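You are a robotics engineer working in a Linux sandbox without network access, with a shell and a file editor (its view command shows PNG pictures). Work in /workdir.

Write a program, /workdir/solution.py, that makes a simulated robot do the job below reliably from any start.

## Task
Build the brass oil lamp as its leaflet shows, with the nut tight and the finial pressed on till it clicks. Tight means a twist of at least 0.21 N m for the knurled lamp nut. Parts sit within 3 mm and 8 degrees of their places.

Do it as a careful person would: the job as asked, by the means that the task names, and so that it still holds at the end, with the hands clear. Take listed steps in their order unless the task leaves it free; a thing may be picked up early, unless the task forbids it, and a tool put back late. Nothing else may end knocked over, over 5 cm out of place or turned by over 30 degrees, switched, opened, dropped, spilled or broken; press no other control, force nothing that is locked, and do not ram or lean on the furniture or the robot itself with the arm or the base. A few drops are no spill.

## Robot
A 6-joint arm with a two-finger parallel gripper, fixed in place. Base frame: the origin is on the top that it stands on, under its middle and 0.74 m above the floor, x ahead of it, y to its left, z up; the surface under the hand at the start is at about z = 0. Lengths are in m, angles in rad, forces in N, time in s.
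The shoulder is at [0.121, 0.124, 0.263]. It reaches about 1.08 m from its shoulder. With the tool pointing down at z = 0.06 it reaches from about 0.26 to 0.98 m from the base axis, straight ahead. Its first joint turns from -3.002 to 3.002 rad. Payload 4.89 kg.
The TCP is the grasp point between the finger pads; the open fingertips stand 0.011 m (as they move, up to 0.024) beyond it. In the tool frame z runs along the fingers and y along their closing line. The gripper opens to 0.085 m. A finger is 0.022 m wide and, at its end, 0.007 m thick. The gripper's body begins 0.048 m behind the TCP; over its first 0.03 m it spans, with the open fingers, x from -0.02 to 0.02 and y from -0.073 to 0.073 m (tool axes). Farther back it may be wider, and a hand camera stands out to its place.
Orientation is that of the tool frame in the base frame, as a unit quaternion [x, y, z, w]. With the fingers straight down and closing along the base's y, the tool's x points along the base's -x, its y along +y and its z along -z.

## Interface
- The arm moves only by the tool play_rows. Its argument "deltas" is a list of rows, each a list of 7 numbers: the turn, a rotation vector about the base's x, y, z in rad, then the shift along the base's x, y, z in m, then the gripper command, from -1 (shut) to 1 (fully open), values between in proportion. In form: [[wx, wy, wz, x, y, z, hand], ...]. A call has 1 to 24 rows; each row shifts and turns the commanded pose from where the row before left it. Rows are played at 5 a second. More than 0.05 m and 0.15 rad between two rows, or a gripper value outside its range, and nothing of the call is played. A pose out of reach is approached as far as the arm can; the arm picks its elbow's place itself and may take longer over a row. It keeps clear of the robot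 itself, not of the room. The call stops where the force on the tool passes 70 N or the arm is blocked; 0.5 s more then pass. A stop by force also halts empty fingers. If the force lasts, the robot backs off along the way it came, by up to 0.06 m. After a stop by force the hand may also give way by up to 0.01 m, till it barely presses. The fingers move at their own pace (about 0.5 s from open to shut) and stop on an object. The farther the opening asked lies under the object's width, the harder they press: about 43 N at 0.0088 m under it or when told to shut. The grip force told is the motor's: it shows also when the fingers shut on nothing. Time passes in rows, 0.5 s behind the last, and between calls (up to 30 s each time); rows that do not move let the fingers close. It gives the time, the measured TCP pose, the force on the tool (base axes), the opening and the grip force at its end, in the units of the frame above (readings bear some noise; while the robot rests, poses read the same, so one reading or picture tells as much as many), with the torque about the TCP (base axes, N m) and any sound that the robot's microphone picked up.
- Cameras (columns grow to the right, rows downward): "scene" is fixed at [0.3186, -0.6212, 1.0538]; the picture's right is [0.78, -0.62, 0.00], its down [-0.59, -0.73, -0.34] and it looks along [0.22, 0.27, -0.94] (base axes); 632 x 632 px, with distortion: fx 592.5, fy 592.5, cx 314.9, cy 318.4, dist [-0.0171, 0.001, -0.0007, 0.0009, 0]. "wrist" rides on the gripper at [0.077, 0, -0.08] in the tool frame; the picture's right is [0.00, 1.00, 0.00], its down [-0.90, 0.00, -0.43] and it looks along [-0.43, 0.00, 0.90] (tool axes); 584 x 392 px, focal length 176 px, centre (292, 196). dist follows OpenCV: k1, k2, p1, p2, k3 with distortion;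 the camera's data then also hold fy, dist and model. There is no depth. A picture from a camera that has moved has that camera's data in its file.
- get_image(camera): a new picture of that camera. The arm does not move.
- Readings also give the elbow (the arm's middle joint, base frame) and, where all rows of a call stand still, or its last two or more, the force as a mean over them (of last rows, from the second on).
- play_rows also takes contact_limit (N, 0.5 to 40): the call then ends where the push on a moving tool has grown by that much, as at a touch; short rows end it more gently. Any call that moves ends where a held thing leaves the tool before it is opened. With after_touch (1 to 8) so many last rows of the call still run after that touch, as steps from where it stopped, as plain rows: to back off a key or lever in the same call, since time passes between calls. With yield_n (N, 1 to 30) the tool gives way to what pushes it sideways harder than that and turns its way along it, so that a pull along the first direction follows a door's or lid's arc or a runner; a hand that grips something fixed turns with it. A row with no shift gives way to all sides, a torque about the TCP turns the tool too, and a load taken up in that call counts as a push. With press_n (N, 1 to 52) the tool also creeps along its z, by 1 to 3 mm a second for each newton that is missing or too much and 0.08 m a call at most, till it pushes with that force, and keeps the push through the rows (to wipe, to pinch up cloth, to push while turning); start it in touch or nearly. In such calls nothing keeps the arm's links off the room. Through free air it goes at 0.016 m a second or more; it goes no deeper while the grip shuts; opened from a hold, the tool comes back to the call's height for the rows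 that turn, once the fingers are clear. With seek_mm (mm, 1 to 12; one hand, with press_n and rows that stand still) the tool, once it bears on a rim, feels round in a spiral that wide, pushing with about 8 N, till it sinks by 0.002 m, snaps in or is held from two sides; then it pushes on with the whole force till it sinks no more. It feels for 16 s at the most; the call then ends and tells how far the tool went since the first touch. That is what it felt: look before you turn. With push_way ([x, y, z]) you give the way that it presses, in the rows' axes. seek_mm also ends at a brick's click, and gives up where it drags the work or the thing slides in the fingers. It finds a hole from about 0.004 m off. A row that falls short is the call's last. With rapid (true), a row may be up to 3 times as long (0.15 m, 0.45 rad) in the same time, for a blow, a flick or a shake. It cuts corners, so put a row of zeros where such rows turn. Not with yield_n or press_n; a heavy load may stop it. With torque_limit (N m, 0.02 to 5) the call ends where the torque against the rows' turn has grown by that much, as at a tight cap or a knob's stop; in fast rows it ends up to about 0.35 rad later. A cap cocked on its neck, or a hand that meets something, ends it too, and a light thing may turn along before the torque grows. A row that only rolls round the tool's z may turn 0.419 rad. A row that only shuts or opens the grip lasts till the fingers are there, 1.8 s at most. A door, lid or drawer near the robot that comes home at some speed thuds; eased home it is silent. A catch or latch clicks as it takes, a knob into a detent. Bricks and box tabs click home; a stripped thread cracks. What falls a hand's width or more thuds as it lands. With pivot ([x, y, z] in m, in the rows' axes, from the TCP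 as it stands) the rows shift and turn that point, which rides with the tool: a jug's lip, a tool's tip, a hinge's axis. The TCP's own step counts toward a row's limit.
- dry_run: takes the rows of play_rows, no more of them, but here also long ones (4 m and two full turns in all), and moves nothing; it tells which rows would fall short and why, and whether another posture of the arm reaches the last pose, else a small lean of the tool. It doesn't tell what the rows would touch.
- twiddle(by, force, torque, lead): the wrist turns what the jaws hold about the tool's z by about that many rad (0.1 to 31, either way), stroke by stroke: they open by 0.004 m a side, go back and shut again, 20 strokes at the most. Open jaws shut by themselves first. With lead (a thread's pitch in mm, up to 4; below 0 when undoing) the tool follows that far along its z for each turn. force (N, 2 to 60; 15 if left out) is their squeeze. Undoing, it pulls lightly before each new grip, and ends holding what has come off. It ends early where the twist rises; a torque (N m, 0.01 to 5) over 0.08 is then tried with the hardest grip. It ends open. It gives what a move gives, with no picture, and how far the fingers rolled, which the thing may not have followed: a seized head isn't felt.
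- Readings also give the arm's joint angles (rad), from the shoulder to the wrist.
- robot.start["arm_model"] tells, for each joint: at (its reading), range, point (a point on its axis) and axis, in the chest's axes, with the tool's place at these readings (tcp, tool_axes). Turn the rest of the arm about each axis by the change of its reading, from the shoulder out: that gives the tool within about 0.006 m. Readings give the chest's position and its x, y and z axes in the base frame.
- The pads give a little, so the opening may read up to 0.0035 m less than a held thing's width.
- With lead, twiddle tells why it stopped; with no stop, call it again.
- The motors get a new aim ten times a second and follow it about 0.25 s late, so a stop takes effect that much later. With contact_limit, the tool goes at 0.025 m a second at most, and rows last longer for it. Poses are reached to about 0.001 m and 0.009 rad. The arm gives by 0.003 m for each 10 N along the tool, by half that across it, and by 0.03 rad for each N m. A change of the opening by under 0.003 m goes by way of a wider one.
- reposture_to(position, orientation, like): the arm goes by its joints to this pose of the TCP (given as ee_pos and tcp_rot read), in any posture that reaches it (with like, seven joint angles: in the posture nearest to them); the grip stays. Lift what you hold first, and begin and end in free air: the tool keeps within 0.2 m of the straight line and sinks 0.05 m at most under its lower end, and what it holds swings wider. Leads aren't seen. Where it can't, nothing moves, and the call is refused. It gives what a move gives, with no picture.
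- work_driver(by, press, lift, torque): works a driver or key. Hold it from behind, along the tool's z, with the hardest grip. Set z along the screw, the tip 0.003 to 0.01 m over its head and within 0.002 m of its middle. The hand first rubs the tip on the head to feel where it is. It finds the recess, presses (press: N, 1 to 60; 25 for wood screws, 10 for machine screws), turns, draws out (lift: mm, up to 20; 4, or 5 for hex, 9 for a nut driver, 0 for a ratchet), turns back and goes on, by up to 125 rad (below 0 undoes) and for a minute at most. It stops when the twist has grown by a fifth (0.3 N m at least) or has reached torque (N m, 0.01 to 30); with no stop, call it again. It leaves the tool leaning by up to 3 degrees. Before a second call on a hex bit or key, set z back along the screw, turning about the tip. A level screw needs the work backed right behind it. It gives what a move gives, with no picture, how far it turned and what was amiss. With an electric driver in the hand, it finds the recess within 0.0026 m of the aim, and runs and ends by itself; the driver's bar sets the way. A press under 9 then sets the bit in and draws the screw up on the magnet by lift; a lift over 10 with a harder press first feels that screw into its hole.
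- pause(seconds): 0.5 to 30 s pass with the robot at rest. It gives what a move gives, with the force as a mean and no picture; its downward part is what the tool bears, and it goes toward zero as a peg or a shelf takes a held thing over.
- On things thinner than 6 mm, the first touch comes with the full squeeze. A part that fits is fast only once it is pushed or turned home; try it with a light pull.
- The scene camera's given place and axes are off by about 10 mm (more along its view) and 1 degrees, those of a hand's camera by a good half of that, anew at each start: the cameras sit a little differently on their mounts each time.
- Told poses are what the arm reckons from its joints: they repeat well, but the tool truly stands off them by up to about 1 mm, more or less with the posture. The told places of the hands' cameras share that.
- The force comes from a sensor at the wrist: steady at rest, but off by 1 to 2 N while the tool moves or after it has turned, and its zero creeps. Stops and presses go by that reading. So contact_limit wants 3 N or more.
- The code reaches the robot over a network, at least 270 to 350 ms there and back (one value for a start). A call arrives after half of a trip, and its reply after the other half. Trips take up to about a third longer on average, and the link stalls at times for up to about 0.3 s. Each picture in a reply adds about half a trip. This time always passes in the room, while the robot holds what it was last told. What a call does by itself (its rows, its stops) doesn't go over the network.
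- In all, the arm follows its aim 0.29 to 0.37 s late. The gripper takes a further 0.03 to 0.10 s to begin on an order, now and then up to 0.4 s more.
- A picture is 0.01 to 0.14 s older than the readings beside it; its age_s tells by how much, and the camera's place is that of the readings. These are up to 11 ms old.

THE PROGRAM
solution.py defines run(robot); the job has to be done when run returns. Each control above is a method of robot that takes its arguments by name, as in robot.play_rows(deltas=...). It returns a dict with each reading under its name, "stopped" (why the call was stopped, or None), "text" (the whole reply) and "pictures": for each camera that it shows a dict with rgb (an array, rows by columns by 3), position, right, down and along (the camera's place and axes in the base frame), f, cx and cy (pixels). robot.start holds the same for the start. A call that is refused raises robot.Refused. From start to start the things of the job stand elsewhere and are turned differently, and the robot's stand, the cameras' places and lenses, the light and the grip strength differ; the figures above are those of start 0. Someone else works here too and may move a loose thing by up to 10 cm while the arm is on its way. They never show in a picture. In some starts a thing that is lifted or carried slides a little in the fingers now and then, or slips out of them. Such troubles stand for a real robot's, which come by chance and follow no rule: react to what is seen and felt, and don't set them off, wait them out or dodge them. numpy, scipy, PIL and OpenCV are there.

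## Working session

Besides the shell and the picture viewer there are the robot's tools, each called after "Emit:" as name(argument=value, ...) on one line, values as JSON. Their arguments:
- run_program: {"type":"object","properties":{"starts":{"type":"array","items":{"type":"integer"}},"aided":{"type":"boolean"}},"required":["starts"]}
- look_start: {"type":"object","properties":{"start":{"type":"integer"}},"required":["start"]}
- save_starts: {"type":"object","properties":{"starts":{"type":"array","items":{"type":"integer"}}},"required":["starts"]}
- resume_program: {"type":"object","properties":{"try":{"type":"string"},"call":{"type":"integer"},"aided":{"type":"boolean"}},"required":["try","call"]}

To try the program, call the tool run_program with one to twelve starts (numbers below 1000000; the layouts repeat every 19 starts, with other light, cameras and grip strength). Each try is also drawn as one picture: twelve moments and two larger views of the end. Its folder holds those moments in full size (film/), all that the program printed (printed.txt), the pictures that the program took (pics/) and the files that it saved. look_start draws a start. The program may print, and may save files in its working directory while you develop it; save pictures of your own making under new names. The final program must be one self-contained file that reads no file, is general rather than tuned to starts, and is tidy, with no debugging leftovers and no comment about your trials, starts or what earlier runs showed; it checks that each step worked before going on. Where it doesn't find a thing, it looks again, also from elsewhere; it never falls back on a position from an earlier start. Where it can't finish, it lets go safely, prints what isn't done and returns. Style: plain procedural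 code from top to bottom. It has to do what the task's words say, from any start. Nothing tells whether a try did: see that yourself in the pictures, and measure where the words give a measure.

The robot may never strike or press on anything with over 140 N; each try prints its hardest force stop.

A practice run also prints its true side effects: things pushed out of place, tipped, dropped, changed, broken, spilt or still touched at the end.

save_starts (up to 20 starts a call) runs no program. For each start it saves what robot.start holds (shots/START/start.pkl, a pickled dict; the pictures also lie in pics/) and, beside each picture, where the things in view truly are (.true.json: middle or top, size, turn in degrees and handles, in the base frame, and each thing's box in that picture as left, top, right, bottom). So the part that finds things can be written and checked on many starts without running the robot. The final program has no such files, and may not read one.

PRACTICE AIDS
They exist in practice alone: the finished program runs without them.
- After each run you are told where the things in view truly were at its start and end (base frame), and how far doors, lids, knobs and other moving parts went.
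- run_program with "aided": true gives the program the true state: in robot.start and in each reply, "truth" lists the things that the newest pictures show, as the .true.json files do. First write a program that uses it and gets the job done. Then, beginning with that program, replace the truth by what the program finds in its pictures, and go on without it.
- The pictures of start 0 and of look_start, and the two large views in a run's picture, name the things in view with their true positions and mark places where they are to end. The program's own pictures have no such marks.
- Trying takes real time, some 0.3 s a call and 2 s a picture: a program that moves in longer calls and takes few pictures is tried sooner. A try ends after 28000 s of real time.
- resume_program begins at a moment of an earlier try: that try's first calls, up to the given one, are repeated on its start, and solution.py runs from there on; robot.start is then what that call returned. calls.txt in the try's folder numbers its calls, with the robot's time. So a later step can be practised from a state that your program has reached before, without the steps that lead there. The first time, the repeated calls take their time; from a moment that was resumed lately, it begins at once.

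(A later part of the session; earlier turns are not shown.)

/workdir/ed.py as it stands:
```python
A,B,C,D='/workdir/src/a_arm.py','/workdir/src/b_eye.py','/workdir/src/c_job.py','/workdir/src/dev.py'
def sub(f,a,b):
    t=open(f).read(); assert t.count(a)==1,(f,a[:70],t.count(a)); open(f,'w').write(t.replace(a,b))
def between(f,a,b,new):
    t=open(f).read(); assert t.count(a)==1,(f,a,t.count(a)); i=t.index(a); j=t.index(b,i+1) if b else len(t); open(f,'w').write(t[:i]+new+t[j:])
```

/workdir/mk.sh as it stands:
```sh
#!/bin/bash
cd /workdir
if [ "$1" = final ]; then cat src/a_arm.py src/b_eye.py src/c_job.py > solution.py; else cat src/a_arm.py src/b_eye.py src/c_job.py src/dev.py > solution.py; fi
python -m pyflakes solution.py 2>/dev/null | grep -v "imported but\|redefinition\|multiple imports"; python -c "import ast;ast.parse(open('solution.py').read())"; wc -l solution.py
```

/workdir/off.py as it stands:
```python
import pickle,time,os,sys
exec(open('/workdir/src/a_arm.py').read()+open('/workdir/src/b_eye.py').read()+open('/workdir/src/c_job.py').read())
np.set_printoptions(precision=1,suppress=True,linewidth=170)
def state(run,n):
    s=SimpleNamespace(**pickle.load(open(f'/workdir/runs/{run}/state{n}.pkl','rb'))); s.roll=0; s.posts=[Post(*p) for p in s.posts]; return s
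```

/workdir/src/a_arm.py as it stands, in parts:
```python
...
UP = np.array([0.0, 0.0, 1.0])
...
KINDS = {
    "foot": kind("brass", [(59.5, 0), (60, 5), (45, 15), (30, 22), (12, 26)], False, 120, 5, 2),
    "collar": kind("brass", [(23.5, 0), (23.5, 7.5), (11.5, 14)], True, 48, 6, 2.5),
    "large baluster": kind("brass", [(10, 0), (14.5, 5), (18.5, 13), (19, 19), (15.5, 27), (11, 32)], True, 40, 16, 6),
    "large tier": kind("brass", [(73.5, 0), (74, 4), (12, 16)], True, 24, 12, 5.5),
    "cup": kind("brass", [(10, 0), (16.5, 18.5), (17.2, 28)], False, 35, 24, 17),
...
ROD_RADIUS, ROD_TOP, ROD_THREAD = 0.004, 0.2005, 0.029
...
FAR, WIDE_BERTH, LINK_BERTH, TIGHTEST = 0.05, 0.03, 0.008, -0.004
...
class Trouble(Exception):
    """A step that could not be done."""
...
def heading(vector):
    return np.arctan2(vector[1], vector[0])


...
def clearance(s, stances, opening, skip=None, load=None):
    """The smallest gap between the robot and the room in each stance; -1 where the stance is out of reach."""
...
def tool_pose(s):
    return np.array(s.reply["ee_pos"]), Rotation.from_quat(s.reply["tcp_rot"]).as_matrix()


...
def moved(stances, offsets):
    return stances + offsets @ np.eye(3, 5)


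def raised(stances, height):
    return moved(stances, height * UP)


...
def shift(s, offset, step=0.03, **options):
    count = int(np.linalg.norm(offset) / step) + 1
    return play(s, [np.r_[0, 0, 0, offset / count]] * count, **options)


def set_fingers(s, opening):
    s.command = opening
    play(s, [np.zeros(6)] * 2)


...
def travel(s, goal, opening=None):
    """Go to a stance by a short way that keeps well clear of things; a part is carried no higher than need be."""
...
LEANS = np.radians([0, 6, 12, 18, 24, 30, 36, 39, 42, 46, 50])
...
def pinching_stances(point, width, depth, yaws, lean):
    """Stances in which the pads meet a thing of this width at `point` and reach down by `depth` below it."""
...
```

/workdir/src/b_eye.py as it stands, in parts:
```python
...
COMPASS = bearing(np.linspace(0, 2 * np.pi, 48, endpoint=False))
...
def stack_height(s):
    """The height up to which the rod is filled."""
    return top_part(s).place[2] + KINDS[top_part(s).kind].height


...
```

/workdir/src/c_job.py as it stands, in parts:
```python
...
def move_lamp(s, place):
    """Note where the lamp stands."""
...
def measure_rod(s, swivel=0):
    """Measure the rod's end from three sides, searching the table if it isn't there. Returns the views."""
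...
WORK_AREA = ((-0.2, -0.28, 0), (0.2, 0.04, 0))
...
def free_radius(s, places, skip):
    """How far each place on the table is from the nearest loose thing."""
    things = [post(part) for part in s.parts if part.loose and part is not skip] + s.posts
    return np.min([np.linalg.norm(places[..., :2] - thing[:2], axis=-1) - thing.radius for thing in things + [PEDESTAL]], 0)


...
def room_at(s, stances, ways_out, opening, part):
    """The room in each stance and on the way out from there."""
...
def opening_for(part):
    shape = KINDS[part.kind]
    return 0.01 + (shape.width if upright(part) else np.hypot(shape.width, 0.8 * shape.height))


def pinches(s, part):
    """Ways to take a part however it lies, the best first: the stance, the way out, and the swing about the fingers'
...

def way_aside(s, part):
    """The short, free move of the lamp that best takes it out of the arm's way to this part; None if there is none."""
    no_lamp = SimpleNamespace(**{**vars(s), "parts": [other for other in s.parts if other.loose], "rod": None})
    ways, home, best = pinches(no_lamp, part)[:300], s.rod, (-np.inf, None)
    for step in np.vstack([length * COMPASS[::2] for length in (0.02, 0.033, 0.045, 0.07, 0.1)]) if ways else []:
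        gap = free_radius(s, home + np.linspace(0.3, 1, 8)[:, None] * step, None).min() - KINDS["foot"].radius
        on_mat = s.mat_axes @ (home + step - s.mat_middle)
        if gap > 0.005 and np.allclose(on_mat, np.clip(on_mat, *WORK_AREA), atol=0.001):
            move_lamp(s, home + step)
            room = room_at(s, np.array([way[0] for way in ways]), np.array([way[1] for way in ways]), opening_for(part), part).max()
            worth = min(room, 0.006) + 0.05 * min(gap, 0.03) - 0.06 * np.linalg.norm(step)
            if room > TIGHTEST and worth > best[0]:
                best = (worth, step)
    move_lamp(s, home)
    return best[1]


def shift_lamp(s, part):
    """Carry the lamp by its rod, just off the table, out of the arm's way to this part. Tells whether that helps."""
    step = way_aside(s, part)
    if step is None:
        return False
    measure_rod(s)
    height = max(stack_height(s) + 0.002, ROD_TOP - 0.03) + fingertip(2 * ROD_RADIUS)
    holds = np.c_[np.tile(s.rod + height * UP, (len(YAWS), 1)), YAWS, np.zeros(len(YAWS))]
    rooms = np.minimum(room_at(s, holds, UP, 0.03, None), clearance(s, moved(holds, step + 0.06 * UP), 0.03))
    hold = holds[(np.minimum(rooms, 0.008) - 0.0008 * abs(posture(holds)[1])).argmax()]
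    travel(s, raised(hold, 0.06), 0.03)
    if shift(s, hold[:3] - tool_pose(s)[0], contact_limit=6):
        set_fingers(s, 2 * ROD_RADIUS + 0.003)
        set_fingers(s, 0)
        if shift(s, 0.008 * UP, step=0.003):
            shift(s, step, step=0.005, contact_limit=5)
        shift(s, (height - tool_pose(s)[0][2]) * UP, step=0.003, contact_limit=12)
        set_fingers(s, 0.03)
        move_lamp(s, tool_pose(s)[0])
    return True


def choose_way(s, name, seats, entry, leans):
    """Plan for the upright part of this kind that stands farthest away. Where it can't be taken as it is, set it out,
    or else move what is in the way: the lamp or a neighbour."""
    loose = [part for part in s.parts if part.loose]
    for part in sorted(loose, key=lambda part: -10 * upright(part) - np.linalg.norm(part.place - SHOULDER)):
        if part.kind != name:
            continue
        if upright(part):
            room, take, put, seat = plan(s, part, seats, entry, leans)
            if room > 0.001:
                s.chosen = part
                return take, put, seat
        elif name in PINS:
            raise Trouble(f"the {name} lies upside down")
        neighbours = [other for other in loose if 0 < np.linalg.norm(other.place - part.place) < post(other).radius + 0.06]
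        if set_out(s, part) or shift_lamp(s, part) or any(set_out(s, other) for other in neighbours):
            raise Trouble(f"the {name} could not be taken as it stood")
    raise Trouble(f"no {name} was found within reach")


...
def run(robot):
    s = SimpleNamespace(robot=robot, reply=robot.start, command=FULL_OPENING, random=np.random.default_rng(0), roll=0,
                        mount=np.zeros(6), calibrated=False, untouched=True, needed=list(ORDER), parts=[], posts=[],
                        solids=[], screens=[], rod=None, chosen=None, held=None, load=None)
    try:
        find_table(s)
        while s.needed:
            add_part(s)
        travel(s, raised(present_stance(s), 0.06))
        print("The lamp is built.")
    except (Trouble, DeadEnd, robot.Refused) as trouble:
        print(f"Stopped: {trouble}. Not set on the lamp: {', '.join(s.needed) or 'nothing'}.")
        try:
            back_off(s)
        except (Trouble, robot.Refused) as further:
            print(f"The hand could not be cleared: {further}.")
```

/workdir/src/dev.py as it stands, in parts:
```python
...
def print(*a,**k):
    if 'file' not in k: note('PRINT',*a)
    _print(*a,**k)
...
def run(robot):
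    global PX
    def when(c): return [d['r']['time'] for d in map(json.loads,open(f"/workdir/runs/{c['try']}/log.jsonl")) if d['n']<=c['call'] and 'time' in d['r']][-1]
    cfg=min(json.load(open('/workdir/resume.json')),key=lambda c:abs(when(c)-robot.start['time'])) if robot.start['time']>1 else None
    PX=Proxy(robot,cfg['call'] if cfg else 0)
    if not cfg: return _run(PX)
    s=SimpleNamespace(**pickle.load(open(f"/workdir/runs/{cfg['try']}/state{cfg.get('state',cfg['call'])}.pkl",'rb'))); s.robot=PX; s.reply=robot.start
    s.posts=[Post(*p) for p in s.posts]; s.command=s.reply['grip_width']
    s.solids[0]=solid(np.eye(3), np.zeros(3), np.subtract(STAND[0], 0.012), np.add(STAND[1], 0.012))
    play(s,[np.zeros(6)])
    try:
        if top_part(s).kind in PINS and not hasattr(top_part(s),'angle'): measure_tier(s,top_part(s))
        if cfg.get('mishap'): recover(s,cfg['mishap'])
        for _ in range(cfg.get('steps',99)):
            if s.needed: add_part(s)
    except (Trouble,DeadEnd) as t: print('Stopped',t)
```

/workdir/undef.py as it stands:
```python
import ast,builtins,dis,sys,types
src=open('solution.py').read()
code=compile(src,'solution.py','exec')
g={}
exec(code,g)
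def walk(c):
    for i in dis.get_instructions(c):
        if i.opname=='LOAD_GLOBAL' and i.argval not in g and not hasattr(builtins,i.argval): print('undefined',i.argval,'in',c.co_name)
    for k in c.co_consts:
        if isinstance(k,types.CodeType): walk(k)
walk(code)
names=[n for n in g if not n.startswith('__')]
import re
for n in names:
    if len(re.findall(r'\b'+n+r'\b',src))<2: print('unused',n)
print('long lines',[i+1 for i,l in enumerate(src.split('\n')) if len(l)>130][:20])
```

View /workdir/runs/028_start35/film.png

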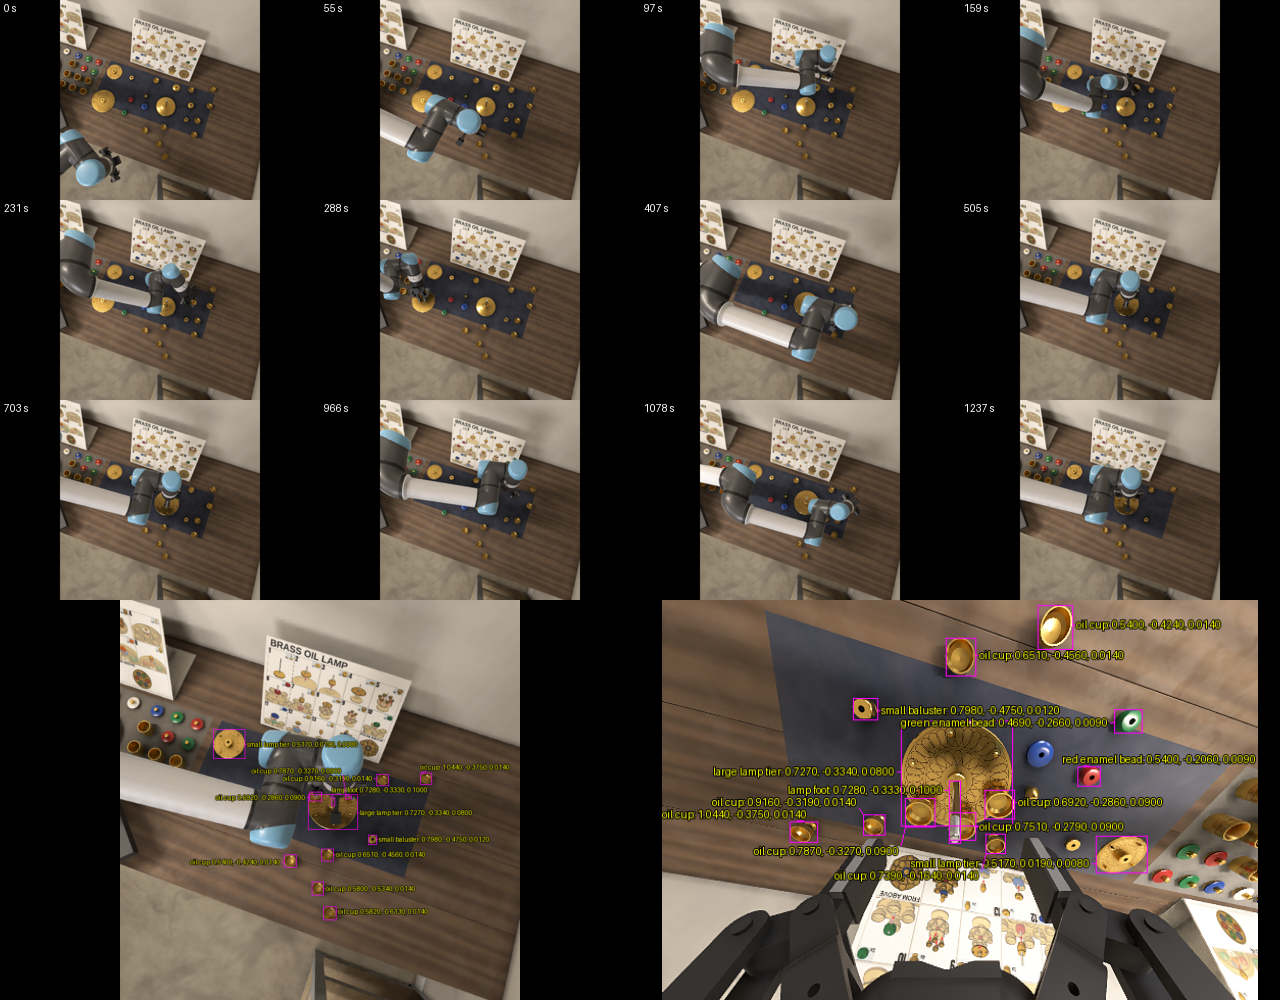

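```bash
cd /workdir && cat lg.py; python lg.py 028_start35 140 150; python lg.py 028_start35 190 198;  python lg.py 028_start35 342 350
```

```text
import json,sys
a,b=int(sys.argv[2]),int(sys.argv[3]); key=sys.argv[4] if len(sys.argv)>4 else None
for l in open(f'/workdir/runs/{sys.argv[1]}/log.jsonl'):
    d=json.loads(l); r=d['r']
    if not a<=d['n']<=b: continue
    if d['call']=='get_image': print(d['n'],'pic',d['tag'],[(t['centre'],t['tilt']) for t in r.get('truth',[]) if key and key in t['name']][:3])
    else:
        kw=dict(d['kw']); dl=kw.pop('deltas',None)
        print(d['n'],r['time'],[round(x*1000,1) for x in dl[3:6]]+[dl[7]] if dl else d['call'],kw or '','p',[round(x*1000,1) for x in r['ee_pos']],'F',r.get('mean force',r['wrist_force']),'w',round(r['grip_width']*1000,1),(r['stopped'] or '')[:60],r.get('heard',''))
140 pic cup:look_at<measure_rod<shift_lamp<choose_way []
141 359.2 [2.4, 3.9, 26.6, 15]  p [722.3, -345.7, 255.7] F [0.1, -0.1, -0.3] w 30.4  
142 362.6 [0.0, 0.1, -60.4, 3] {'contact_limit': 6} p [722.2, -345.9, 195.1] F [-0.3, 0.0, 1.5] w 30.4  
143 364.3 [0.0, 0.0, 0.0, 2]  p [722.3, -345.9, 195.1] F [-0.34, -0.02, 1.54] w 11.2  
144 365.9 [0.0, 0.0, 0.0, 2]  p [723.0, -345.2, 195.1] F [0.72, 1.35, 1.73] w 7.6  
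145 367.6 [0.0, 0.0, 8.0, 3]  p [722.3, -345.1, 195.5] F [2.1, 0.5, -13.9] w 7.6  
146 369.2 [-18.1, 67.6, 0.0, 14] {'contact_limit': 5} p [721.0, -341.3, 196.8] F [4.7, -4.6, -2.6] w 7.6 stopped in row 4: the force on the tool changed by as much a 
147 370.4 [0.0, 0.0, -1.5, 1] {'contact_limit': 12} p [721.0, -341.3, 196.7] F [5.7, -4.5, 0.3] w 7.6  
148 372.4 [0.0, 0.0, 0.0, 2]  p [720.9, -341.0, 196.9] F [1.31, -0.79, -0.63] w 30.0  
149 374.0 [0.0, 0.0, 0.0, 2]  p [721.0, -341.0, 196.8] F [0.58, -0.2, -0.12] w 42.0  
150 377.9 [0.0, 0.0, 73.7, 3] {'contact_limit': 10} p [720.0, -340.1, 269.6] F [0.2, -0.6, -0.2] w 42.0  
190 495.2 [2.4, 4.9, 26.5, 15]  p [724.6, -343.0, 255.5] F [0.5, -0.4, -0.4] w 30.0  
191 498.7 [-1.1, -0.9, -60.2, 3] {'contact_limit': 6} p [723.2, -344.2, 195.0] F [0.1, -0.2, 1.6] w 30.0  
192 500.3 [0.0, 0.0, 0.0, 2]  p [723.2, -344.1, 195.1] F [-0.08, -0.01, 1.53] w 10.8  
193 501.8 [0.0, 0.0, 0.0, 2]  p [723.6, -343.5, 195.1] F [1.13, 1.34, 1.15] w 7.6  
194 503.4 [0.0, 0.0, 8.0, 3]  p [722.8, -343.2, 195.5] F [2.3, -1.4, -13.9] w 7.6  
195 505.0 [0.0, 70.0, 0.0, 15] {'contact_limit': 5} p [723.5, -339.1, 196.5] F [5.1, -3.7, -1.4] w 7.2 stopped in row 4: the force on the tool changed by as much a 
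196 506.3 [0.0, 0.0, -1.2, 1] {'contact_limit': 12} p [723.3, -339.3, 196.5] F [5.6, -4.0, -1.1] w 7.2  
197 508.3 [0.0, 0.0, 0.0, 2]  p [723.4, -340.0, 196.8] F [1.68, -0.51, -0.25] w 30.0  
198 510.0 [0.0, 0.0, 0.0, 2]  p [723.4, -340.0, 196.8] F [0.38, 0.31, 0.17] w 42.0  
342 896.4 [0.8, 4.5, 26.7, 15]  p [728.7, -335.5, 255.3] F [0.0, 0.1, 0.3] w 30.0  
343 899.8 [-0.2, 0.4, -60.0, 3] {'contact_limit': 6} p [728.3, -335.5, 194.9] F [-0.1, -0.6, 0.2] w 30.0  
344 901.5 [0.0, 0.0, 0.0, 2]  p [728.3, -335.5, 194.9] F [-0.07, -0.47, 0.29] w 10.8  
345 903.1 [0.0, 0.0, 0.0, 2]  p [728.8, -334.6, 195.0] F [1.18, 1.07, 0.4] w 7.2  
346 904.6 [0.0, 0.0, 8.0, 3]  p [728.1, -334.6, 195.4] F [0.8, -1.3, -19.8] w 7.2  
347 907.0 [-31.8, 31.8, 0.0, 10] {'contact_limit': 5} p [715.6, -323.0, 202.1] F [3.1, -2.8, -8.0] w 7.2 stopped in row 7: the force on the tool changed by as much a 
348 908.5 [0.0, 0.0, -6.8, 3] {'contact_limit': 12} p [716.9, -324.1, 201.8] F [4.9, -5.1, 1.0] w 7.2  
349 910.7 [0.0, 0.0, 0.0, 2]  p [717.3, -324.2, 201.9] F [0.92, -1.04, -1.46] w 30.0  
350 912.2 [0.0, 0.0, 0.0, 2]  p [717.2, -324.2, 201.7] F [0.22, -0.68, 0.13] w 42.0  
```

```bash
cd /workdir && python - <<'E'
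from ed import *
sub(C,"""        if shift(s, 0.008 * UP, step=0.003):
            shift(s, step, step=0.005, contact_limit=5)
        shift(s, (height - tool_pose(s)[0][2]) * UP, step=0.003, contact_limit=12)
""","""        if shift(s, 0.02 * UP, step=0.003):
            shift(s, step, step=0.005, contact_limit=5)
        shift(s, (height - tool_pose(s)[0][2]) * UP, step=0.002)
""")
E
cat > resume.json <<'E'
[{"try":"027_start35","call":132,"steps":1}]
E
./mk.sh
python - <<'E'
import json,glob
for f in sorted(glob.glob('/workdir/runs/02[5-7]*/log.jsonl')):
    P=[]
    for l in open(f):
        if '"truth"' not in l: continue
        d=json.loads(l)
        for t in d['r'].get('truth',[]):
            if 'foot' in t['name']: P.append(t['centre'][:2])
    import numpy as np
    if P: print(f.split('/')[-2],np.round(np.ptp(np.array(P),axis=0)*1000,1),end='; ')
E
```

```text
1603 solution.py
025_start24 [0. 0.]; 025_start26 [0. 0.]; 025_start27 [0. 0.]; 025_start28 [0. 0.]; 025_start29 [1. 0.]; 025_start30 [0. 0.]; 025_start31 [0. 0.]; 025_start32 [0. 0.]; 027_start28 [0. 0.]; 027_start31 [0. 0.]; 027_start33 [0. 0.]; 027_start34 [0. 0.]; 027_start35 [1. 0.]; 027_start36 [0. 0.]; 027_start37 [0. 0.]; 027_start38 [0. 0.]; 
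```

Emit:
resume_program(try="027_start35", call=132, aided=true)

```text
start 35: the program ran to its end; ended at 1979 s after 597 calls; force stops 0; side effects: none; picture: runs/029_start35/film.png
truly, at the start (base frame, m): lamp foot middle [0.721, -0.344, 0.1], turned 151.0 degrees; wide brass collar middle [0.84, -0.261, 0.007], turned 101.0 degrees; large baluster middle [0.866, -0.407, 0.016], turned 65.0 degrees; large lamp tier middle [0.375, -0.135, 0.008], turned -49.0 degrees; oil cup middle [1.044, -0.375, 0.014], turned -97.0 degrees; oil cup middle [0.856, -0.51, 0.014], turned -97.0 degrees; oil cup middle [0.916, -0.319, 0.014], turned 59.0 degrees; oil cup middle [0.969, -0.462, 0.014], turned -132.0 degrees; oil cup middle [0.651, -0.456, 0.014], turned 133.0 degrees; oil cup middle [0.58, -0.534, 0.014], turned 146.0 degrees; red enamel bead middle [0.54, -0.206, 0.009], turned -22.0 degrees; small baluster middle [0.798, -0.475, 0.012], turned -176.0 degrees; small lamp tier middle [0.517, 0.019, 0.008], turned 157.0 degrees; oil cup middle [0.54, -0.424, 0.014], turned -55.0 degrees; oil cup middle [0.582, -0.613, 0.014], turned -35.0 degrees; oil cup middle [0.797, -0.577, 0.014], turned -52.0 degrees
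truly, at the end (base frame, m): lamp foot middle [0.72, -0.344, 0.1], turned 158.0 degrees; large lamp tier middle [0.72, -0.344, 0.08], turned 36.0 degrees; oil cup middle [1.044, -0.375, 0.014], turned -97.0 degrees; oil cup middle [0.856, -0.51, 0.014], turned -97.0 degrees; oil cup middle [0.916, -0.319, 0.014], turned 59.0 degrees; oil cup middle [0.969, -0.462, 0.014], turned -132.0 degrees; oil cup middle [0.651, -0.456, 0.014], turned 133.0 degrees; oil cup middle [0.58, -0.534, 0.014], turned 146.0 degrees; small baluster middle [0.798, -0.475, 0.012], turned -176.0 degrees; small lamp tier middle [0.517, 0.019, 0.008], turned 157.0 degrees; oil cup middle [0.54, -0.424, 0.014], turned -55.0 degrees; oil cup middle [0.582, -0.613, 0.014], turned -35.0 degrees; oil cup middle [0.797, -0.577, 0.014], turned -52.0 degrees; oil cup middle [0.739, -0.164, 0.014], turned 101.0 degrees; blue enamel canopy middle [0.599, -0.284, 0.007], turned 64.0 degrees; pointed finial middle [0.637, -0.229, 0.017], turned -38.0 degrees
Looking again: the cup could not be taken as it stood.
Looking again: the cup could not be taken as it stood.
Looking again: the cup could not be taken as it stood.
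Looking again: the cup could not be taken as it stood.
Looking again: the cup could not be taken as it stood.
Looking again: the cup could not be taken as it stood.
Looking again: the cup could not be taken as it stood.
Looking again: the cup could not be taken as it stood.
Looking again: the cup could not be taken as it stood.
Looking again: the cup could not be taken as it stood.
Looking again: the cup could not be taken as it stood.
Looking again: the cup could not be taken as it stood.
Looking again: the cup could not be taken as it stood.
Looking again: the cup could not be taken as it stood.
Looking again: the cup could not be taken as it stood.
Stopped the cup could not be taken as it stood
```

```bash
cd /workdir && python lg.py 029_start35 141 150; cut -c1-170 runs/029_start35/notes.txt | grep "rod at\|way aside" | head -20; python - <<'E'
import json
for l in open('/workdir/runs/029_start35/log.jsonl'):
    d=json.loads(l)
    if 144<=d['n']<=147: print(d['n'],d['r'].get('wrist_torque'),d['r'].get('finger_force'),d['r'].get('stopped'),[k for k in d['r'] if k not in('time','ee_pos','tcp_rot','wrist_force','wrist_torque','grip_width','finger_force','joint angles','stopped','truth')])
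E
```

```text
141 361.5 [2.2, 4.8, 27.8, 15]  p [722.2, -346.1, 255.5] F [-1.3, -0.7, -0.3] w 30.4  
142 364.9 [0.2, 0.8, -60.2, 3] {'contact_limit': 6} p [723.1, -345.2, 195.3] F [0.7, 0.3, 1.6] w 30.4  
143 366.5 [0.0, 0.0, 0.0, 2]  p [723.1, -345.2, 195.0] F [0.76, 0.32, 1.65] w 11.2  
144 368.1 [0.0, 0.0, 0.0, 2]  p [723.0, -345.3, 195.1] F [0.01, 0.05, 1.49] w 7.6  
145 370.5 [0.0, 0.0, 20.0, 7]  p [722.5, -345.3, 209.3] F [1.2, 1.6, -18.5] w 7.2  
146 372.0 [-18.1, 67.6, 0.0, 14] {'contact_limit': 5} p [721.6, -341.8, 210.3] F [0.8, -3.5, -8.4] w 7.2 stopped in row 3: the force on the tool changed by as much a 
147 374.6 [0.0, 0.0, -15.0, 8]  p [722.3, -344.4, 209.5] F [-2.7, -5.1, 17.3] w 7.2  
148 377.5 [0.0, 0.0, 0.0, 2]  p [722.2, -344.4, 209.5] F [-1.09, 0.26, 0.49] w 30.0  
149 379.0 [0.0, 0.0, 0.0, 2]  p [722.2, -344.4, 209.4] F [-0.97, 0.08, 0.39] w 42.0  
150 382.5 [0.0, 0.0, 61.1, 3] {'contact_limit': 10} p [720.8, -339.7, 257.6] F [0.6, 0.0, -0.3] w 42.0  
133 way aside [-18.12, 67.61, 0.0]
140 rod at [722.42, -345.28]
171 rod at [722.0, -345.0]
171 way aside [0.0, 70.0, 0.0]
178 rod at [721.8, -345.1]
209 rod at [722.6, -345.5]
209 way aside [-18.12, 67.61, 0.0]
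216 rod at [722.5, -345.39]
247 rod at [723.49, -345.37]
247 way aside [-18.12, 67.61, 0.0]
254 rod at [723.19, -345.47]
296 rod at [723.3, -344.8]
296 way aside [-18.12, 67.61, 0.0]
303 rod at [723.4, -344.89]
334 rod at [723.5, -344.5]
334 way aside [-18.12, 67.61, 0.0]
341 rod at [723.6, -344.49]
373 rod at [723.2, -344.69]
373 way aside [-18.12, 67.61, 0.0]
380 rod at [723.3, -344.59]
144 [-0.03, 0.05, -0.01] 39.6 None ['mean force', "joints allow a turn about the tool's z of"]
145 [-0.04, 0.08, 0.0] 39.7 None ["joints allow a turn about the tool's z of"]
146 [-0.11, -0.01, 0.01] 39.3 stopped in row 3: the force on the tool changed by as much as was asked; the commanded pose now lies on the row's line, as far along as the tool got ["joints allow a turn about the tool's z of", 'stopped in row 3']
147 [-0.01, -0.02, 0.05] 40.2 None ["joints allow a turn about the tool's z of"]
```

```bash
cd /workdir && python - <<'E'
from ed import *
between(C,"def way_aside(s, part):","def choose_way(",'''def without_lamp(s):
    return SimpleNamespace(**{**vars(s), "parts": [part for part in s.parts if part.loose], "rod": None})


def way_aside(s, part):
    """The short, free move of the lamp that best takes it out of the arm's way to this part; None if there is none."""
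    ways, home, best = pinches(without_lamp(s), part)[:300], s.rod, (-np.inf, None)
    takes, ways_out = (np.array([way[column] for way in ways]) for column in (0, 1))
    for step in np.vstack([length * COMPASS[::2] for length in (0.02, 0.033, 0.045, 0.07, 0.1)]) if ways else []:
        gap = free_radius(s, home + np.linspace(0.3, 1, 8)[:, None] * step, None).min() - KINDS["foot"].radius
        on_mat = s.mat_axes @ (home + step - s.mat_middle)
        if gap > 0.005 and np.allclose(on_mat, np.clip(on_mat, *WORK_AREA), atol=0.001):
            move_lamp(s, home + step)
            room = room_at(s, takes, ways_out, opening_for(part), part).max()
            worth = min(room, 0.006) + 0.05 * min(gap, 0.03) - 0.06 * np.linalg.norm(step)
            if room > TIGHTEST and worth > best[0]:
                best = (worth, step)
    move_lamp(s, home)
    return best[1]


def drag_lamp(s, step):
    """Slide the lamp over the mat. The fingers take the rod low down and close along the way, so that it doesn't tip."""
    measure_rod(s)
    yaws = heading(step) + np.radians([90, 270, 70, 250, 110, 290])
    point, rise, opening = s.rod + (stack_height(s) + 0.012) * UP, ROD_TOP + 0.02 - stack_height(s), 0.03
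    holds = np.vstack([pinching_stances(point, 2 * ROD_RADIUS, 0.008, yaws, lean) for lean in LEANS])
    rooms = np.min([clearance(s, raised(holds, height), opening) for height in np.linspace(0, rise, 5)]
                   + [clearance(without_lamp(s), moved(holds, step + height * UP), opening) for height in (0, rise)], 0)
    hold = holds[np.minimum(rooms, 0.005).argmax()]
    if rooms.max() < 0:
        raise Trouble("there is no room to take the lamp by its rod")
    travel(s, raised(hold, rise), opening)
    if shift(s, hold[:3] - tool_pose(s)[0], contact_limit=6):
        set_fingers(s, 2 * ROD_RADIUS + 0.003)
        set_fingers(s, 0)
        shift(s, step, step=0.004, contact_limit=25)
        set_fingers(s, opening)
        move_lamp(s, s.rod + tool_pose(s)[0] - hold[:3])
    shift(s, rise * UP, contact_limit=10)


def make_way(s, part):
    """Move the lamp out of the arm's way to this part, a few times at the most. Tells whether that could help."""
    step = way_aside(s, part) if s.drags < 3 else None
    if step is not None:
        s.drags += 1
        drag_lamp(s, step)
    return step is not None


''')
sub(C,"shift_lamp(s, part)","make_way(s, part)")
sub(C,"rod=None, chosen=None,","rod=None, drags=0, chosen=None,")
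sub(D,"s.command=s.reply['grip_width']\n","s.command=s.reply['grip_width']; s.drags=getattr(s,'drags',0)\n")
E
./mk.sh; python undef.py | grep -v long | head; cat ed.py; grep -n "def make_way\|def choose_way" src/c_job.py
```

```text
1615 solution.py
unused os
unused traceback
A,B,C,D='/workdir/src/a_arm.py','/workdir/src/b_eye.py','/workdir/src/c_job.py','/workdir/src/dev.py'
def sub(f,a,b):
    t=open(f).read(); assert t.count(a)==1,(f,a[:70],t.count(a)); open(f,'w').write(t.replace(a,b))
def between(f,a,b,new):
    t=open(f).read(); assert t.count(a)==1,(f,a,t.count(a)); i=t.index(a); j=t.index(b,i+1) if b else len(t); open(f,'w').write(t[:i]+new+t[j:])
505:def make_way(s, part):
514:def choose_way(s, name, seats, entry, leans):
```

Emit:
resume_program(try="027_start35", call=132, aided=true)

```text
start 35: the program ran to its end; ended at 552 s after 85 calls; force stops 0; side effects: none; picture: runs/030_start35/film.png
truly, at the start (base frame, m): lamp foot middle [0.721, -0.344, 0.1], turned 151.0 degrees; wide brass collar middle [0.84, -0.261, 0.007], turned 101.0 degrees; large baluster middle [0.866, -0.407, 0.016], turned 65.0 degrees; large lamp tier middle [0.375, -0.135, 0.008], turned -49.0 degrees; oil cup middle [1.044, -0.375, 0.014], turned -97.0 degrees; oil cup middle [0.856, -0.51, 0.014], turned -97.0 degrees; oil cup middle [0.916, -0.319, 0.014], turned 59.0 degrees; oil cup middle [0.969, -0.462, 0.014], turned -132.0 degrees; oil cup middle [0.651, -0.456, 0.014], turned 133.0 degrees; oil cup middle [0.58, -0.534, 0.014], turned 146.0 degrees; red enamel bead middle [0.54, -0.206, 0.009], turned -22.0 degrees; small baluster middle [0.798, -0.475, 0.012], turned -176.0 degrees; small lamp tier middle [0.517, 0.019,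 0.008], turned 157.0 degrees; oil cup middle [0.54, -0.424, 0.014], turned -55.0 degrees; oil cup middle [0.582, -0.613, 0.014], turned -35.0 degrees; oil cup middle [0.797, -0.577, 0.014], turned -52.0 degrees
truly, at the end (base frame, m): lamp foot middle [0.705, -0.285, 0.1], turned 150.0 degrees; large lamp tier middle [0.704, -0.285, 0.08], turned 29.0 degrees; oil cup middle [0.764, -0.286, 0.09], turned 164.0 degrees; oil cup middle [0.856, -0.51, 0.014], turned -97.0 degrees; oil cup middle [0.916, -0.319, 0.014], turned 59.0 degrees; oil cup middle [0.969, -0.462, 0.014], turned -132.0 degrees; oil cup middle [0.651, -0.456, 0.014], turned 133.0 degrees; oil cup middle [0.58, -0.534, 0.014], turned 146.0 degrees; red enamel bead middle [0.54, -0.206, 0.009], turned -22.0 degrees; small baluster middle [0.798, -0.475, 0.012], turned -176.0 degrees; small lamp tier middle [0.517, 0.019, 0.008], turned 157.0 degrees; oil cup middle [0.54, -0.424, 0.014], turned -55.0 degrees; oil cup middle [0.582, -0.613, 0.014], turned -35.0 degrees; oil cup middle [0.797, -0.577, 0.014], turned -52.0 degrees; oil cup middle [0.739, -0.164, 0.014], turned 101.0 degrees; green enamel bead middle [0.469, -0.266, 0.009], turned -55.0 degrees
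Looking again: the cup could not be taken as it stood.
```

```bash
cd /workdir && python lg.py 030_start35 141 148; cut -c1-170 runs/030_start35/notes.txt | grep -v "  offset\|  rod\|  pose"; python - <<'E'
import json
for l in open('/workdir/runs/030_start35/log.jsonl'):
    d=json.loads(l)
    for t in d['r'].get('truth',[]):
        if 'foot' in t['name'] and d['n'] in(140,150,152,154): print(d['n'],t)
E
```

```text
141 360.4 [-4.3, 3.2, 23.9, 9]  p [715.8, -346.7, 251.7] F [-0.2, 0.8, 0.3] w 30.4  
142 366.7 [-0.6, -0.6, -132.7, 5] {'contact_limit': 6} p [715.6, -347.5, 118.7] F [0.2, -0.8, 1.0] w 30.4  
143 368.3 [0.0, 0.0, 0.0, 2]  p [715.6, -347.4, 118.8] F [0.53, -0.25, 0.59] w 11.2  
144 369.9 [0.0, 0.0, 0.0, 2]  p [715.4, -346.3, 118.4] F [-0.45, 2.61, 0.84] w 8.0  
145 374.4 [-18.1, 67.6, 0.0, 18] {'contact_limit': 25} p [697.5, -284.7, 120.2] F [3.8, -14.0, 0.5] w 8.0  
146 377.4 [0.0, 0.0, 0.0, 2]  p [698.2, -287.4, 118.6] F [-0.27, 0.73, 0.04] w 29.6  
147 383.7 [0.0, 0.0, 132.5, 5] {'contact_limit': 10} p [697.2, -279.4, 251.4] F [-0.2, -0.7, -0.2] w 29.6  
148 385.3 [0.0, 0.0, 0.0, 2]  p [697.2, -279.5, 251.5] F [0.55, -1.04, -0.29] w 41.6  
133 == cup t 331.1 cpu 1
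133 plan cup [1045.3, -376.6] room -32.41 lean 50.0 yaws [187.5, 82.5]
133 way aside [-18.12, 67.61, 0.0]
140 rod at [722.42, -345.38]
147 PRINT Looking again: the cup could not be taken as it stood.
174 inspected brass [638.12, -229.09] 10.449999809265137
174 survey [('finial', 0.62)] found 17 of 17 missing []
181 rod at [705.43, -286.96]
181 pins 58.57 0.9200000166893005
181 tier angle -1.43 truth [59.0] needed 17
181 plan cup [1044.91, -376.74] room 6.17 lean 42.0 yaws [180.0, 82.5]
186   located [1046.05, -376.63] by [1.14, 0.11] 2
195   located [1045.92, -377.85] by [-0.12, -1.22] 2
200   picked w 35.6 grip [22.09, -0.0, 36.86]
202   push 6 False left 0.02 F [-0.2, -0.3, -0.5]
209   push 4 False left 0.52 F [-0.6, -1.3, 2.1]
217 rod at [705.33, -286.56]
217 pins 59.33 0.9200000166893005
217 tier angle -0.68 truth [59.0] needed 16
140 {'name': 'lamp foot', 'centre': [0.722, -0.344, 0.1], 'size': [0.122, 0.122, 0.2], 'yaw': 152.0, 'tilt': 0, 'foot_top_z': [0.0, 0.2]}
150 {'name': 'lamp foot', 'centre': [0.705, -0.285, 0.1], 'size': [0.122, 0.122, 0.2], 'yaw': 150.0, 'tilt': 0, 'foot_top_z': [0.0, 0.2]}
152 {'name': 'lamp foot', 'centre': [0.705, -0.285, 0.1], 'size': [0.122, 0.122, 0.2], 'yaw': 150.0, 'tilt': 0, 'foot_top_z': [0.0, 0.2]}
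154 {'name': 'lamp foot', 'centre': [0.705, -0.285, 0.1], 'size': [0.122, 0.122, 0.2], 'yaw': 150.0, 'tilt': 0, 'foot_top_z': [0.0, 0.2]}
```

View /workdir/start0/pics/000_scene.png

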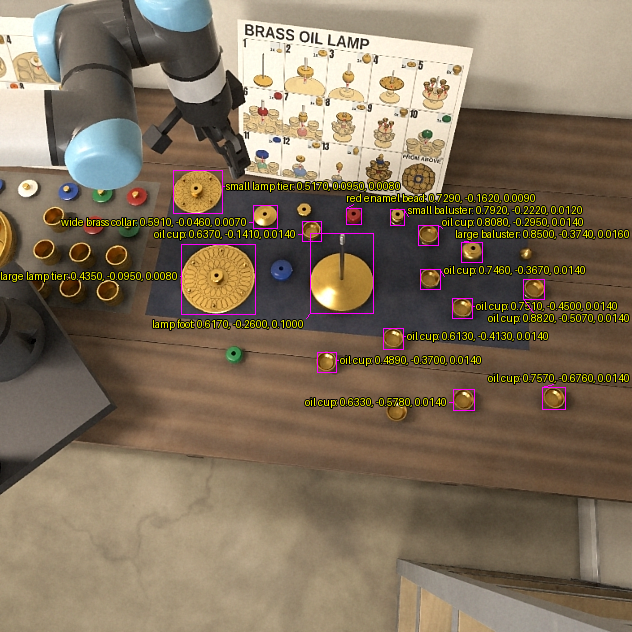

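```bash
cd /workdir && python - <<'E'
from ed import *
sub(C,'''    """Move the lamp out of the arm's way to this part, a few times at the most. Tells whether that could help."""
    step = way_aside(s, part) if s.drags < 3 else None
''','''    """Move the lamp out of the arm's way to this part, unless it is too tall by now. Tells whether that could help."""
    step = way_aside(s, part) if s.drags < 3 and stack_height(s) < 0.11 else None
''')
E
./mk.sh; grep -n "==\|PRINT\|plan\|pose cup\|set out" runs/027_start33/notes.txt | cut -c1-150 | sed -n 1,32p
cat > resume.json <<'E'
[{"try":"027_start33","call":568,"steps":2},{"try":"027_start28","call":113,"steps":2}]
E
```

```text
1615 solution.py
1:3 == collar t 11.9 cpu 4
9:51 plan collar [636.39, -174.37] room 3.71 lean 39.0 yaws [150.0, 135.0]
16:77 PRINT Looking again: the collar has slid in the fingers.
17:82 plan collar [638.16, -173.43] room 3.71 lean 39.0 yaws [202.5, 195.0]
27:114 == large baluster t 298.0 cpu 55
28:114 plan large baluster [869.3, -277.9] room 5.81 lean 36.0 yaws [262.5, 135.0]
39:151 == large tier t 370.6 cpu 57
40:151 plan large tier [346.9, -109.63] room 5.57 lean 36.0 yaws [75.0, 135.0]
54:188 == cup t 443.1 cpu 60
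55:188 plan cup [966.44, -444.01] room 8.94 lean 24.0 yaws [157.5, 75.0]
67:225 == cup t 514.7 cpu 66
68:225 plan cup [980.89, -257.5] room 1.14 lean 42.0 yaws [232.5, 142.5]
70:233 PRINT Looking again: the fingers did not close on the cup.
71:260   pose cup [1036.45, -233.64] [0.0, 0.0] 1.22
81:267 plan cup [1036.45, -233.64] room -7.3 lean 36.0 yaws [210.0, 142.5]
82:267 PRINT Looking again: there is no room to take the cup.
83:294   pose cup [1036.45, -233.64] [0.0, 0.0] 1.23
93:301 plan cup [1036.45, -233.64] room -7.3 lean 36.0 yaws [210.0, 142.5]
94:301 PRINT Looking again: there is no room to take the cup.
95:329   pose cup [1036.12, -233.56] [0.0, 0.0] 1.23
105:336 plan cup [1036.12, -233.56] room -7.58 lean 36.0 yaws [210.0, 112.5]
106:336 PRINT Looking again: there is no room to take the cup.
107:364   pose cup [1036.45, -233.64] [0.0, 0.0] 1.2
117:371 plan cup [1036.45, -233.64] room -7.3 lean 36.0 yaws [210.0, 105.0]
118:371 PRINT Looking again: there is no room to take the cup.
119:399   pose cup [1036.45, -234.14] [0.0, 0.0] 1.19
129:406 plan cup [1036.45, -234.14] room -6.94 lean 36.0 yaws [210.0, 142.5]
130:406 PRINT Looking again: there is no room to take the cup.
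131:433   pose cup [1036.12, -233.56] [0.0, 0.0] 1.25
141:440 plan cup [1036.12, -233.56] room -7.58 lean 36.0 yaws [210.0, 45.0]
142:440 PRINT Looking again: there is no room to take the cup.
143:467   pose cup [1036.45, -233.64] [0.0, 0.0] 1.21
```

Emit:
resume_program(try="027_start33", call=568, aided=true)

```text
start 33: the program ran to its end; ended at 1561 s after 60 calls; force stops 0; side effects: none; picture: runs/031_start33/film.png
truly, at the start (base frame, m): lamp foot middle [0.587, -0.308, 0.1], turned 34.0 degrees; wide brass collar middle [0.635, -0.175, 0.007], turned 21.0 degrees; large baluster middle [0.867, -0.279, 0.016], turned 62.0 degrees; large lamp tier middle [0.345, -0.111, 0.008], turned -79.0 degrees; oil cup middle [0.964, -0.445, 0.014], turned 99.0 degrees; oil cup middle [0.737, -0.285, 0.014], turned 142.0 degrees; oil cup middle [0.42, -0.345, 0.014], turned 29.0 degrees; oil cup middle [0.825, -0.564, 0.014], turned -158.0 degrees; oil cup middle [0.541, -0.421, 0.014], turned 19.0 degrees; oil cup middle [0.676, -0.42, 0.014], turned 129.0 degrees; red enamel bead middle [0.473, -0.185, 0.009], turned 174.0 degrees; small baluster middle [0.769, -0.43, 0.012], turned -64.0 degrees; small lamp tier middle [0.491, 0.049, 0.008], turned -39.0 degrees; oil cup middle [0.759, -0.18, 0.014], turned 127.0 degrees; oil cup middle [0.901, -0.34, 0.014], turned -106.0 degrees; oil cup middle [0.978, -0.259, 0.014], turned -51.0 degrees
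truly, at the end (base frame, m): lamp foot middle [0.587, -0.308, 0.1], turned 34.0 degrees; large lamp tier middle [0.588, -0.308, 0.08], turned -24.0 degrees; oil cup middle [0.647, -0.302, 0.09], turned 15.0 degrees; oil cup middle [0.737, -0.285, 0.014], turned 142.0 degrees; oil cup middle [0.42, -0.345, 0.014], turned 29.0 degrees; oil cup middle [0.612, -0.254, 0.09], turned -166.0 degrees; oil cup middle [0.541, -0.421, 0.014], turned 19.0 degrees; oil cup middle [0.676, -0.42, 0.014], turned 129.0 degrees; red enamel bead middle [0.473, -0.185, 0.009], turned 174.0 degrees; small baluster middle [0.769, -0.43, 0.012], turned -64.0 degrees; small lamp tier middle [0.491, 0.049, 0.008], turned -39.0 degrees; oil cup middle [0.759, -0.18, 0.014], turned 127.0 degrees; oil cup middle [0.553, -0.26, 0.09], turned -90.0 degrees; oil cup middle [1.034, -0.235, 0.014], turned -43.0 degrees; oil cup middle [0.529, -0.314, 0.09], turned 98.0 degrees; green enamel bead middle [0.719, -0.221, 0.009], turned -160.0 degrees
```

Emit:
resume_program(try="027_start28", call=113, aided=true)

```text
start 28: the program ran to its end; ended at 420 s after 67 calls; force stops 0; side effects: none; picture: runs/032_start28/film.png
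truly, at the start (base frame, m): lamp foot middle [0.255, -0.52, 0.1], turned -89.0 degrees; wide brass collar middle [0.084, -0.38, 0.007], turned 108.0 degrees; large baluster middle [0.206, -0.75, 0.016], turned 82.0 degrees; large lamp tier middle [0.2, -0.245, 0.008], turned 94.0 degrees; oil cup middle [0.184, -0.629, 0.014], turned 70.0 degrees; oil cup middle [0.209, -0.95, 0.014], turned 18.0 degrees; oil cup middle [0.296, -0.716, 0.014], turned -84.0 degrees; oil cup middle [0.305, -0.622, 0.014], turned -147.0 degrees; oil cup middle [0.411, -0.822, 0.014], turned 124.0 degrees; oil cup middle [-0.005, -0.576, 0.014], turned -120.0 degrees; red enamel bead middle [0.117, -0.544, 0.009], turned -113.0 degrees; small baluster middle [0.442, -0.893, 0.012], turned 2.0 degrees; small lamp tier middle [0.502, -0.205, 0.008], turned -13.0 degrees; oil cup middle [0.383, -0.412, 0.014], turned -43.0 degrees; oil cup middle [0.248, -0.845, 0.014], turned 106.0 degrees; oil cup middle [0.369, -0.68, 0.014], turned -175.0 degrees
truly, at the end (base frame, m): lamp foot middle [0.255, -0.52, 0.1], turned -89.0 degrees; large lamp tier middle [0.254, -0.52, 0.08], turned -149.0 degrees; oil cup middle [0.184, -0.629, 0.014], turned 70.0 degrees; oil cup middle [0.314, -0.519, 0.09], turned -12.0 degrees; oil cup middle [0.296, -0.716, 0.014], turned -84.0 degrees; oil cup middle [0.305, -0.622, 0.014], turned -147.0 degrees; oil cup middle [0.411, -0.822, 0.014], turned 124.0 degrees; oil cup middle [-0.005, -0.576, 0.014], turned -120.0 degrees; red enamel bead middle [0.117, -0.544, 0.009], turned -113.0 degrees; small baluster middle [0.442, -0.893, 0.012], turned 2.0 degrees; small lamp tier middle [0.502, -0.205, 0.008], turned -13.0 degrees; oil cup middle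 [0.383, -0.412, 0.014], turned -43.0 degrees; oil cup middle [0.248, -0.845, 0.014], turned 106.0 degrees; oil cup middle [0.369, -0.68, 0.014], turned -175.0 degrees; oil cup middle [0.391, -0.759, 0.014], turned -84.0 degrees; green enamel bead middle [0.343, -0.233, 0.009], turned 55.0 degrees
```

```bash
cd /workdir; for r in 031_start33 032_start28; do cut -c1-150 runs/$r/notes.txt | grep -v "  offset\|  rod\|  pose\|  push"; done; python lg.py 027_start33 226 234 "oil cup" | cut -c1-220
```

```text
569 == cup t 1440.6 cpu 1
569 plan cup [903.58, -339.47] room 9.03 lean 0.0 yaws [150.0, 165.0]
573   located [902.85, -339.12] by [-0.73, 0.35] 2
579   picked w 34.4 grip [-0.01, 0.0, 40.9]
598 rod at [588.77, -307.2]
598 pins 6.78 0.8100000023841858
598 tier angle 6.9 truth [7.0] needed 14
598 == cup t 1499.3 cpu 4
598 plan cup [796.35, -239.88] room 9.03 lean 0.0 yaws [165.0, 135.0]
602   located [795.53, -239.77] by [-0.82, 0.11] 2
608   picked w 34.4 grip [0.36, 0.0, 40.79]
628 rod at [588.86, -306.8]
628 pins 4.95 0.7300000190734863
628 tier angle 5.4 truth [6.0] needed 13
114 == large tier t 282.7 cpu 1
114 plan large tier [200.84, -244.06] room 5.57 lean 36.0 yaws [337.5, 97.5]
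118   located [200.14, -243.77] by [-0.69, 0.29] 2
127   located [200.48, -242.69] by [0.33, 1.08] 2
132   picked w 24.0 grip [12.85, -0.0, 30.2]
154 rod at [255.0, -519.01]
154 pins 0.41 0.9100000262260437
154 tier angle 0.41 truth [0.0] needed 17
154 == cup t 361.7 cpu 4
154 plan cup [209.91, -948.67] room 9.0 lean 12.0 yaws [90.0, 60.0]
159   located [209.87, -949.07] by [-0.04, -0.4] 2
165   picked w 34.0 grip [5.08, 0.0, 42.38]
180 rod at [254.9, -519.01]
180 pins 60.08 0.8999999761581421
180 tier angle 0.28 truth [1.0] needed 16
226 524.1 [402.6, 63.2, -68.8, 24]  p [989.3, -247.3, 159.4] F [2.8, -2.5, 0.1] w 50.8  
227 525.3 [0.0, 0.0, 0.0, 1]  p [989.1, -247.5, 158.8] F [2.86, -2.58, 0.68] w 50.8  
228 pic cup:locate<pick<bring<set_cup [([0.646, -0.299, 0.09], 0), ([0.737, -0.285, 0.014], 0), ([0.42, -0.345, 0.014], 0)]
229 527.8 [-14.0, -15.9, -72.0, 3]  p [975.1, -263.3, 86.9] F [2.8, -3.1, 0.8] w 50.8  
230 pic cup:locate<pick<bring<set_cup [([0.646, -0.299, 0.09], 0), ([0.737, -0.285, 0.014], 0), ([0.42, -0.345, 0.014], 0)]
231 531.1 [-0.0, -0.3, -45.1, 2] {'contact_limit': 6} p [975.6, -263.4, 42.2] F [-0.1, 0.1, -0.3] w 50.8  
232 532.8 [0.0, 0.0, 0.0, 2]  p [975.6, -263.4, 42.2] F [-0.45, 0.26, -0.41] w 38.0  
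233 534.6 [0.0, 0.0, 0.0, 2]  p [975.6, -263.4, 42.1] F [-0.3, 0.27, -0.32] w 0.0  
234 536.1 [0.0, 0.0, 0.0, 2]  p [975.6, -263.4, 42.1] F [-0.16, 0.27, -0.34] w 12.0  
```

```bash
cd /workdir && cat > resume.json <<'E'
[{"try":"027_start33","call":234,"state":225,"mishap":"x","steps":1}]
E
python - <<'E'
exec(open('/workdir/t8.py').read().split("if __name__")[0])
s=state('027_start33',568)
for p in s.parts:
    if p.kind=='cup': print(np.round(p.place*1000),p.axis.round(2),p.loose)
E
```

```text
[ 543. -420.    0.] [0. 0. 1.] True
[ 796. -240.    0.] [0. 0. 1.] True
[ 762. -179.    0.] [0. 0. 1.] True
[ 904. -339.    0.] [0. 0. 1.] True
[ 739. -284.    0.] [0. 0. 1.] True
[ 422. -344.    0.] [0. 0. 1.] True
[ 678. -420.    0.] [0. 0. 1.] True
[1046. -231.   -0.] [-0.8 -0.1  0.6] True
[ 612. -252.   76.] [0. 0. 1.] False
[ 647. -299.   76.] [0. 0. 1.] False
```

Emit:
resume_program(try="027_start33", call=234, aided=true)

```text
start 33: the program ran to its end; ended at 1096 s after 213 calls; force stops 0; side effects: none; picture: runs/033_start33/film.png
truly, at the start (base frame, m): lamp foot middle [0.587, -0.308, 0.1], turned 34.0 degrees; wide brass collar middle [0.635, -0.175, 0.007], turned 21.0 degrees; large baluster middle [0.867, -0.279, 0.016], turned 62.0 degrees; large lamp tier middle [0.345, -0.111, 0.008], turned -79.0 degrees; oil cup middle [0.964, -0.445, 0.014], turned 99.0 degrees; oil cup middle [0.737, -0.285, 0.014], turned 142.0 degrees; oil cup middle [0.42, -0.345, 0.014], turned 29.0 degrees; oil cup middle [0.825, -0.564, 0.014], turned -158.0 degrees; oil cup middle [0.541, -0.421, 0.014], turned 19.0 degrees; oil cup middle [0.676, -0.42, 0.014], turned 129.0 degrees; red enamel bead middle [0.473, -0.185, 0.009],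 turned 174.0 degrees; small baluster middle [0.769, -0.43, 0.012], turned -64.0 degrees; small lamp tier middle [0.491, 0.049, 0.008], turned -39.0 degrees; oil cup middle [0.759, -0.18, 0.014], turned 127.0 degrees; oil cup middle [0.901, -0.34, 0.014], turned -106.0 degrees; oil cup middle [0.978, -0.259, 0.014], turned -51.0 degrees
truly, at the end (base frame, m): lamp foot middle [0.611, -0.295, 0.1], turned 36.0 degrees; large lamp tier middle [0.611, -0.295, 0.08], turned -21.0 degrees; oil cup middle [0.67, -0.285, 0.09], turned 18.0 degrees; oil cup middle [0.737, -0.285, 0.014], turned 142.0 degrees; oil cup middle [0.42, -0.345, 0.014], turned 29.0 degrees; oil cup middle [0.632, -0.238, 0.09], turned -165.0 degrees; oil cup middle [0.541, -0.421, 0.014], turned 19.0 degrees; oil cup middle [0.676, -0.42, 0.014], turned 129.0 degrees; red enamel bead middle [0.473, -0.185, 0.009], turned 174.0 degrees; small baluster middle [0.769, -0.43, 0.012], turned -64.0 degrees; small lamp tier middle [0.491, 0.049, 0.008], turned -39.0 degrees; oil cup middle [0.759, -0.18, 0.014], turned 127.0 degrees; oil cup middle [0.901, -0.34, 0.014], turned -106.0 degrees; oil cup middle [0.361, -0.213, 0.014], turned -51.0 degrees; oil cup middle [0.794, -0.241, 0.014], turned 125.0 degrees; green enamel bead middle [0.719, -0.221, 0.009], turned -160.0 degrees
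Looking again: the cup could not be taken as it stood.
Looking again: no clear way for the arm.
Looking again: no clear way for the arm.
Looking again: the cup could not be taken as it stood.
```

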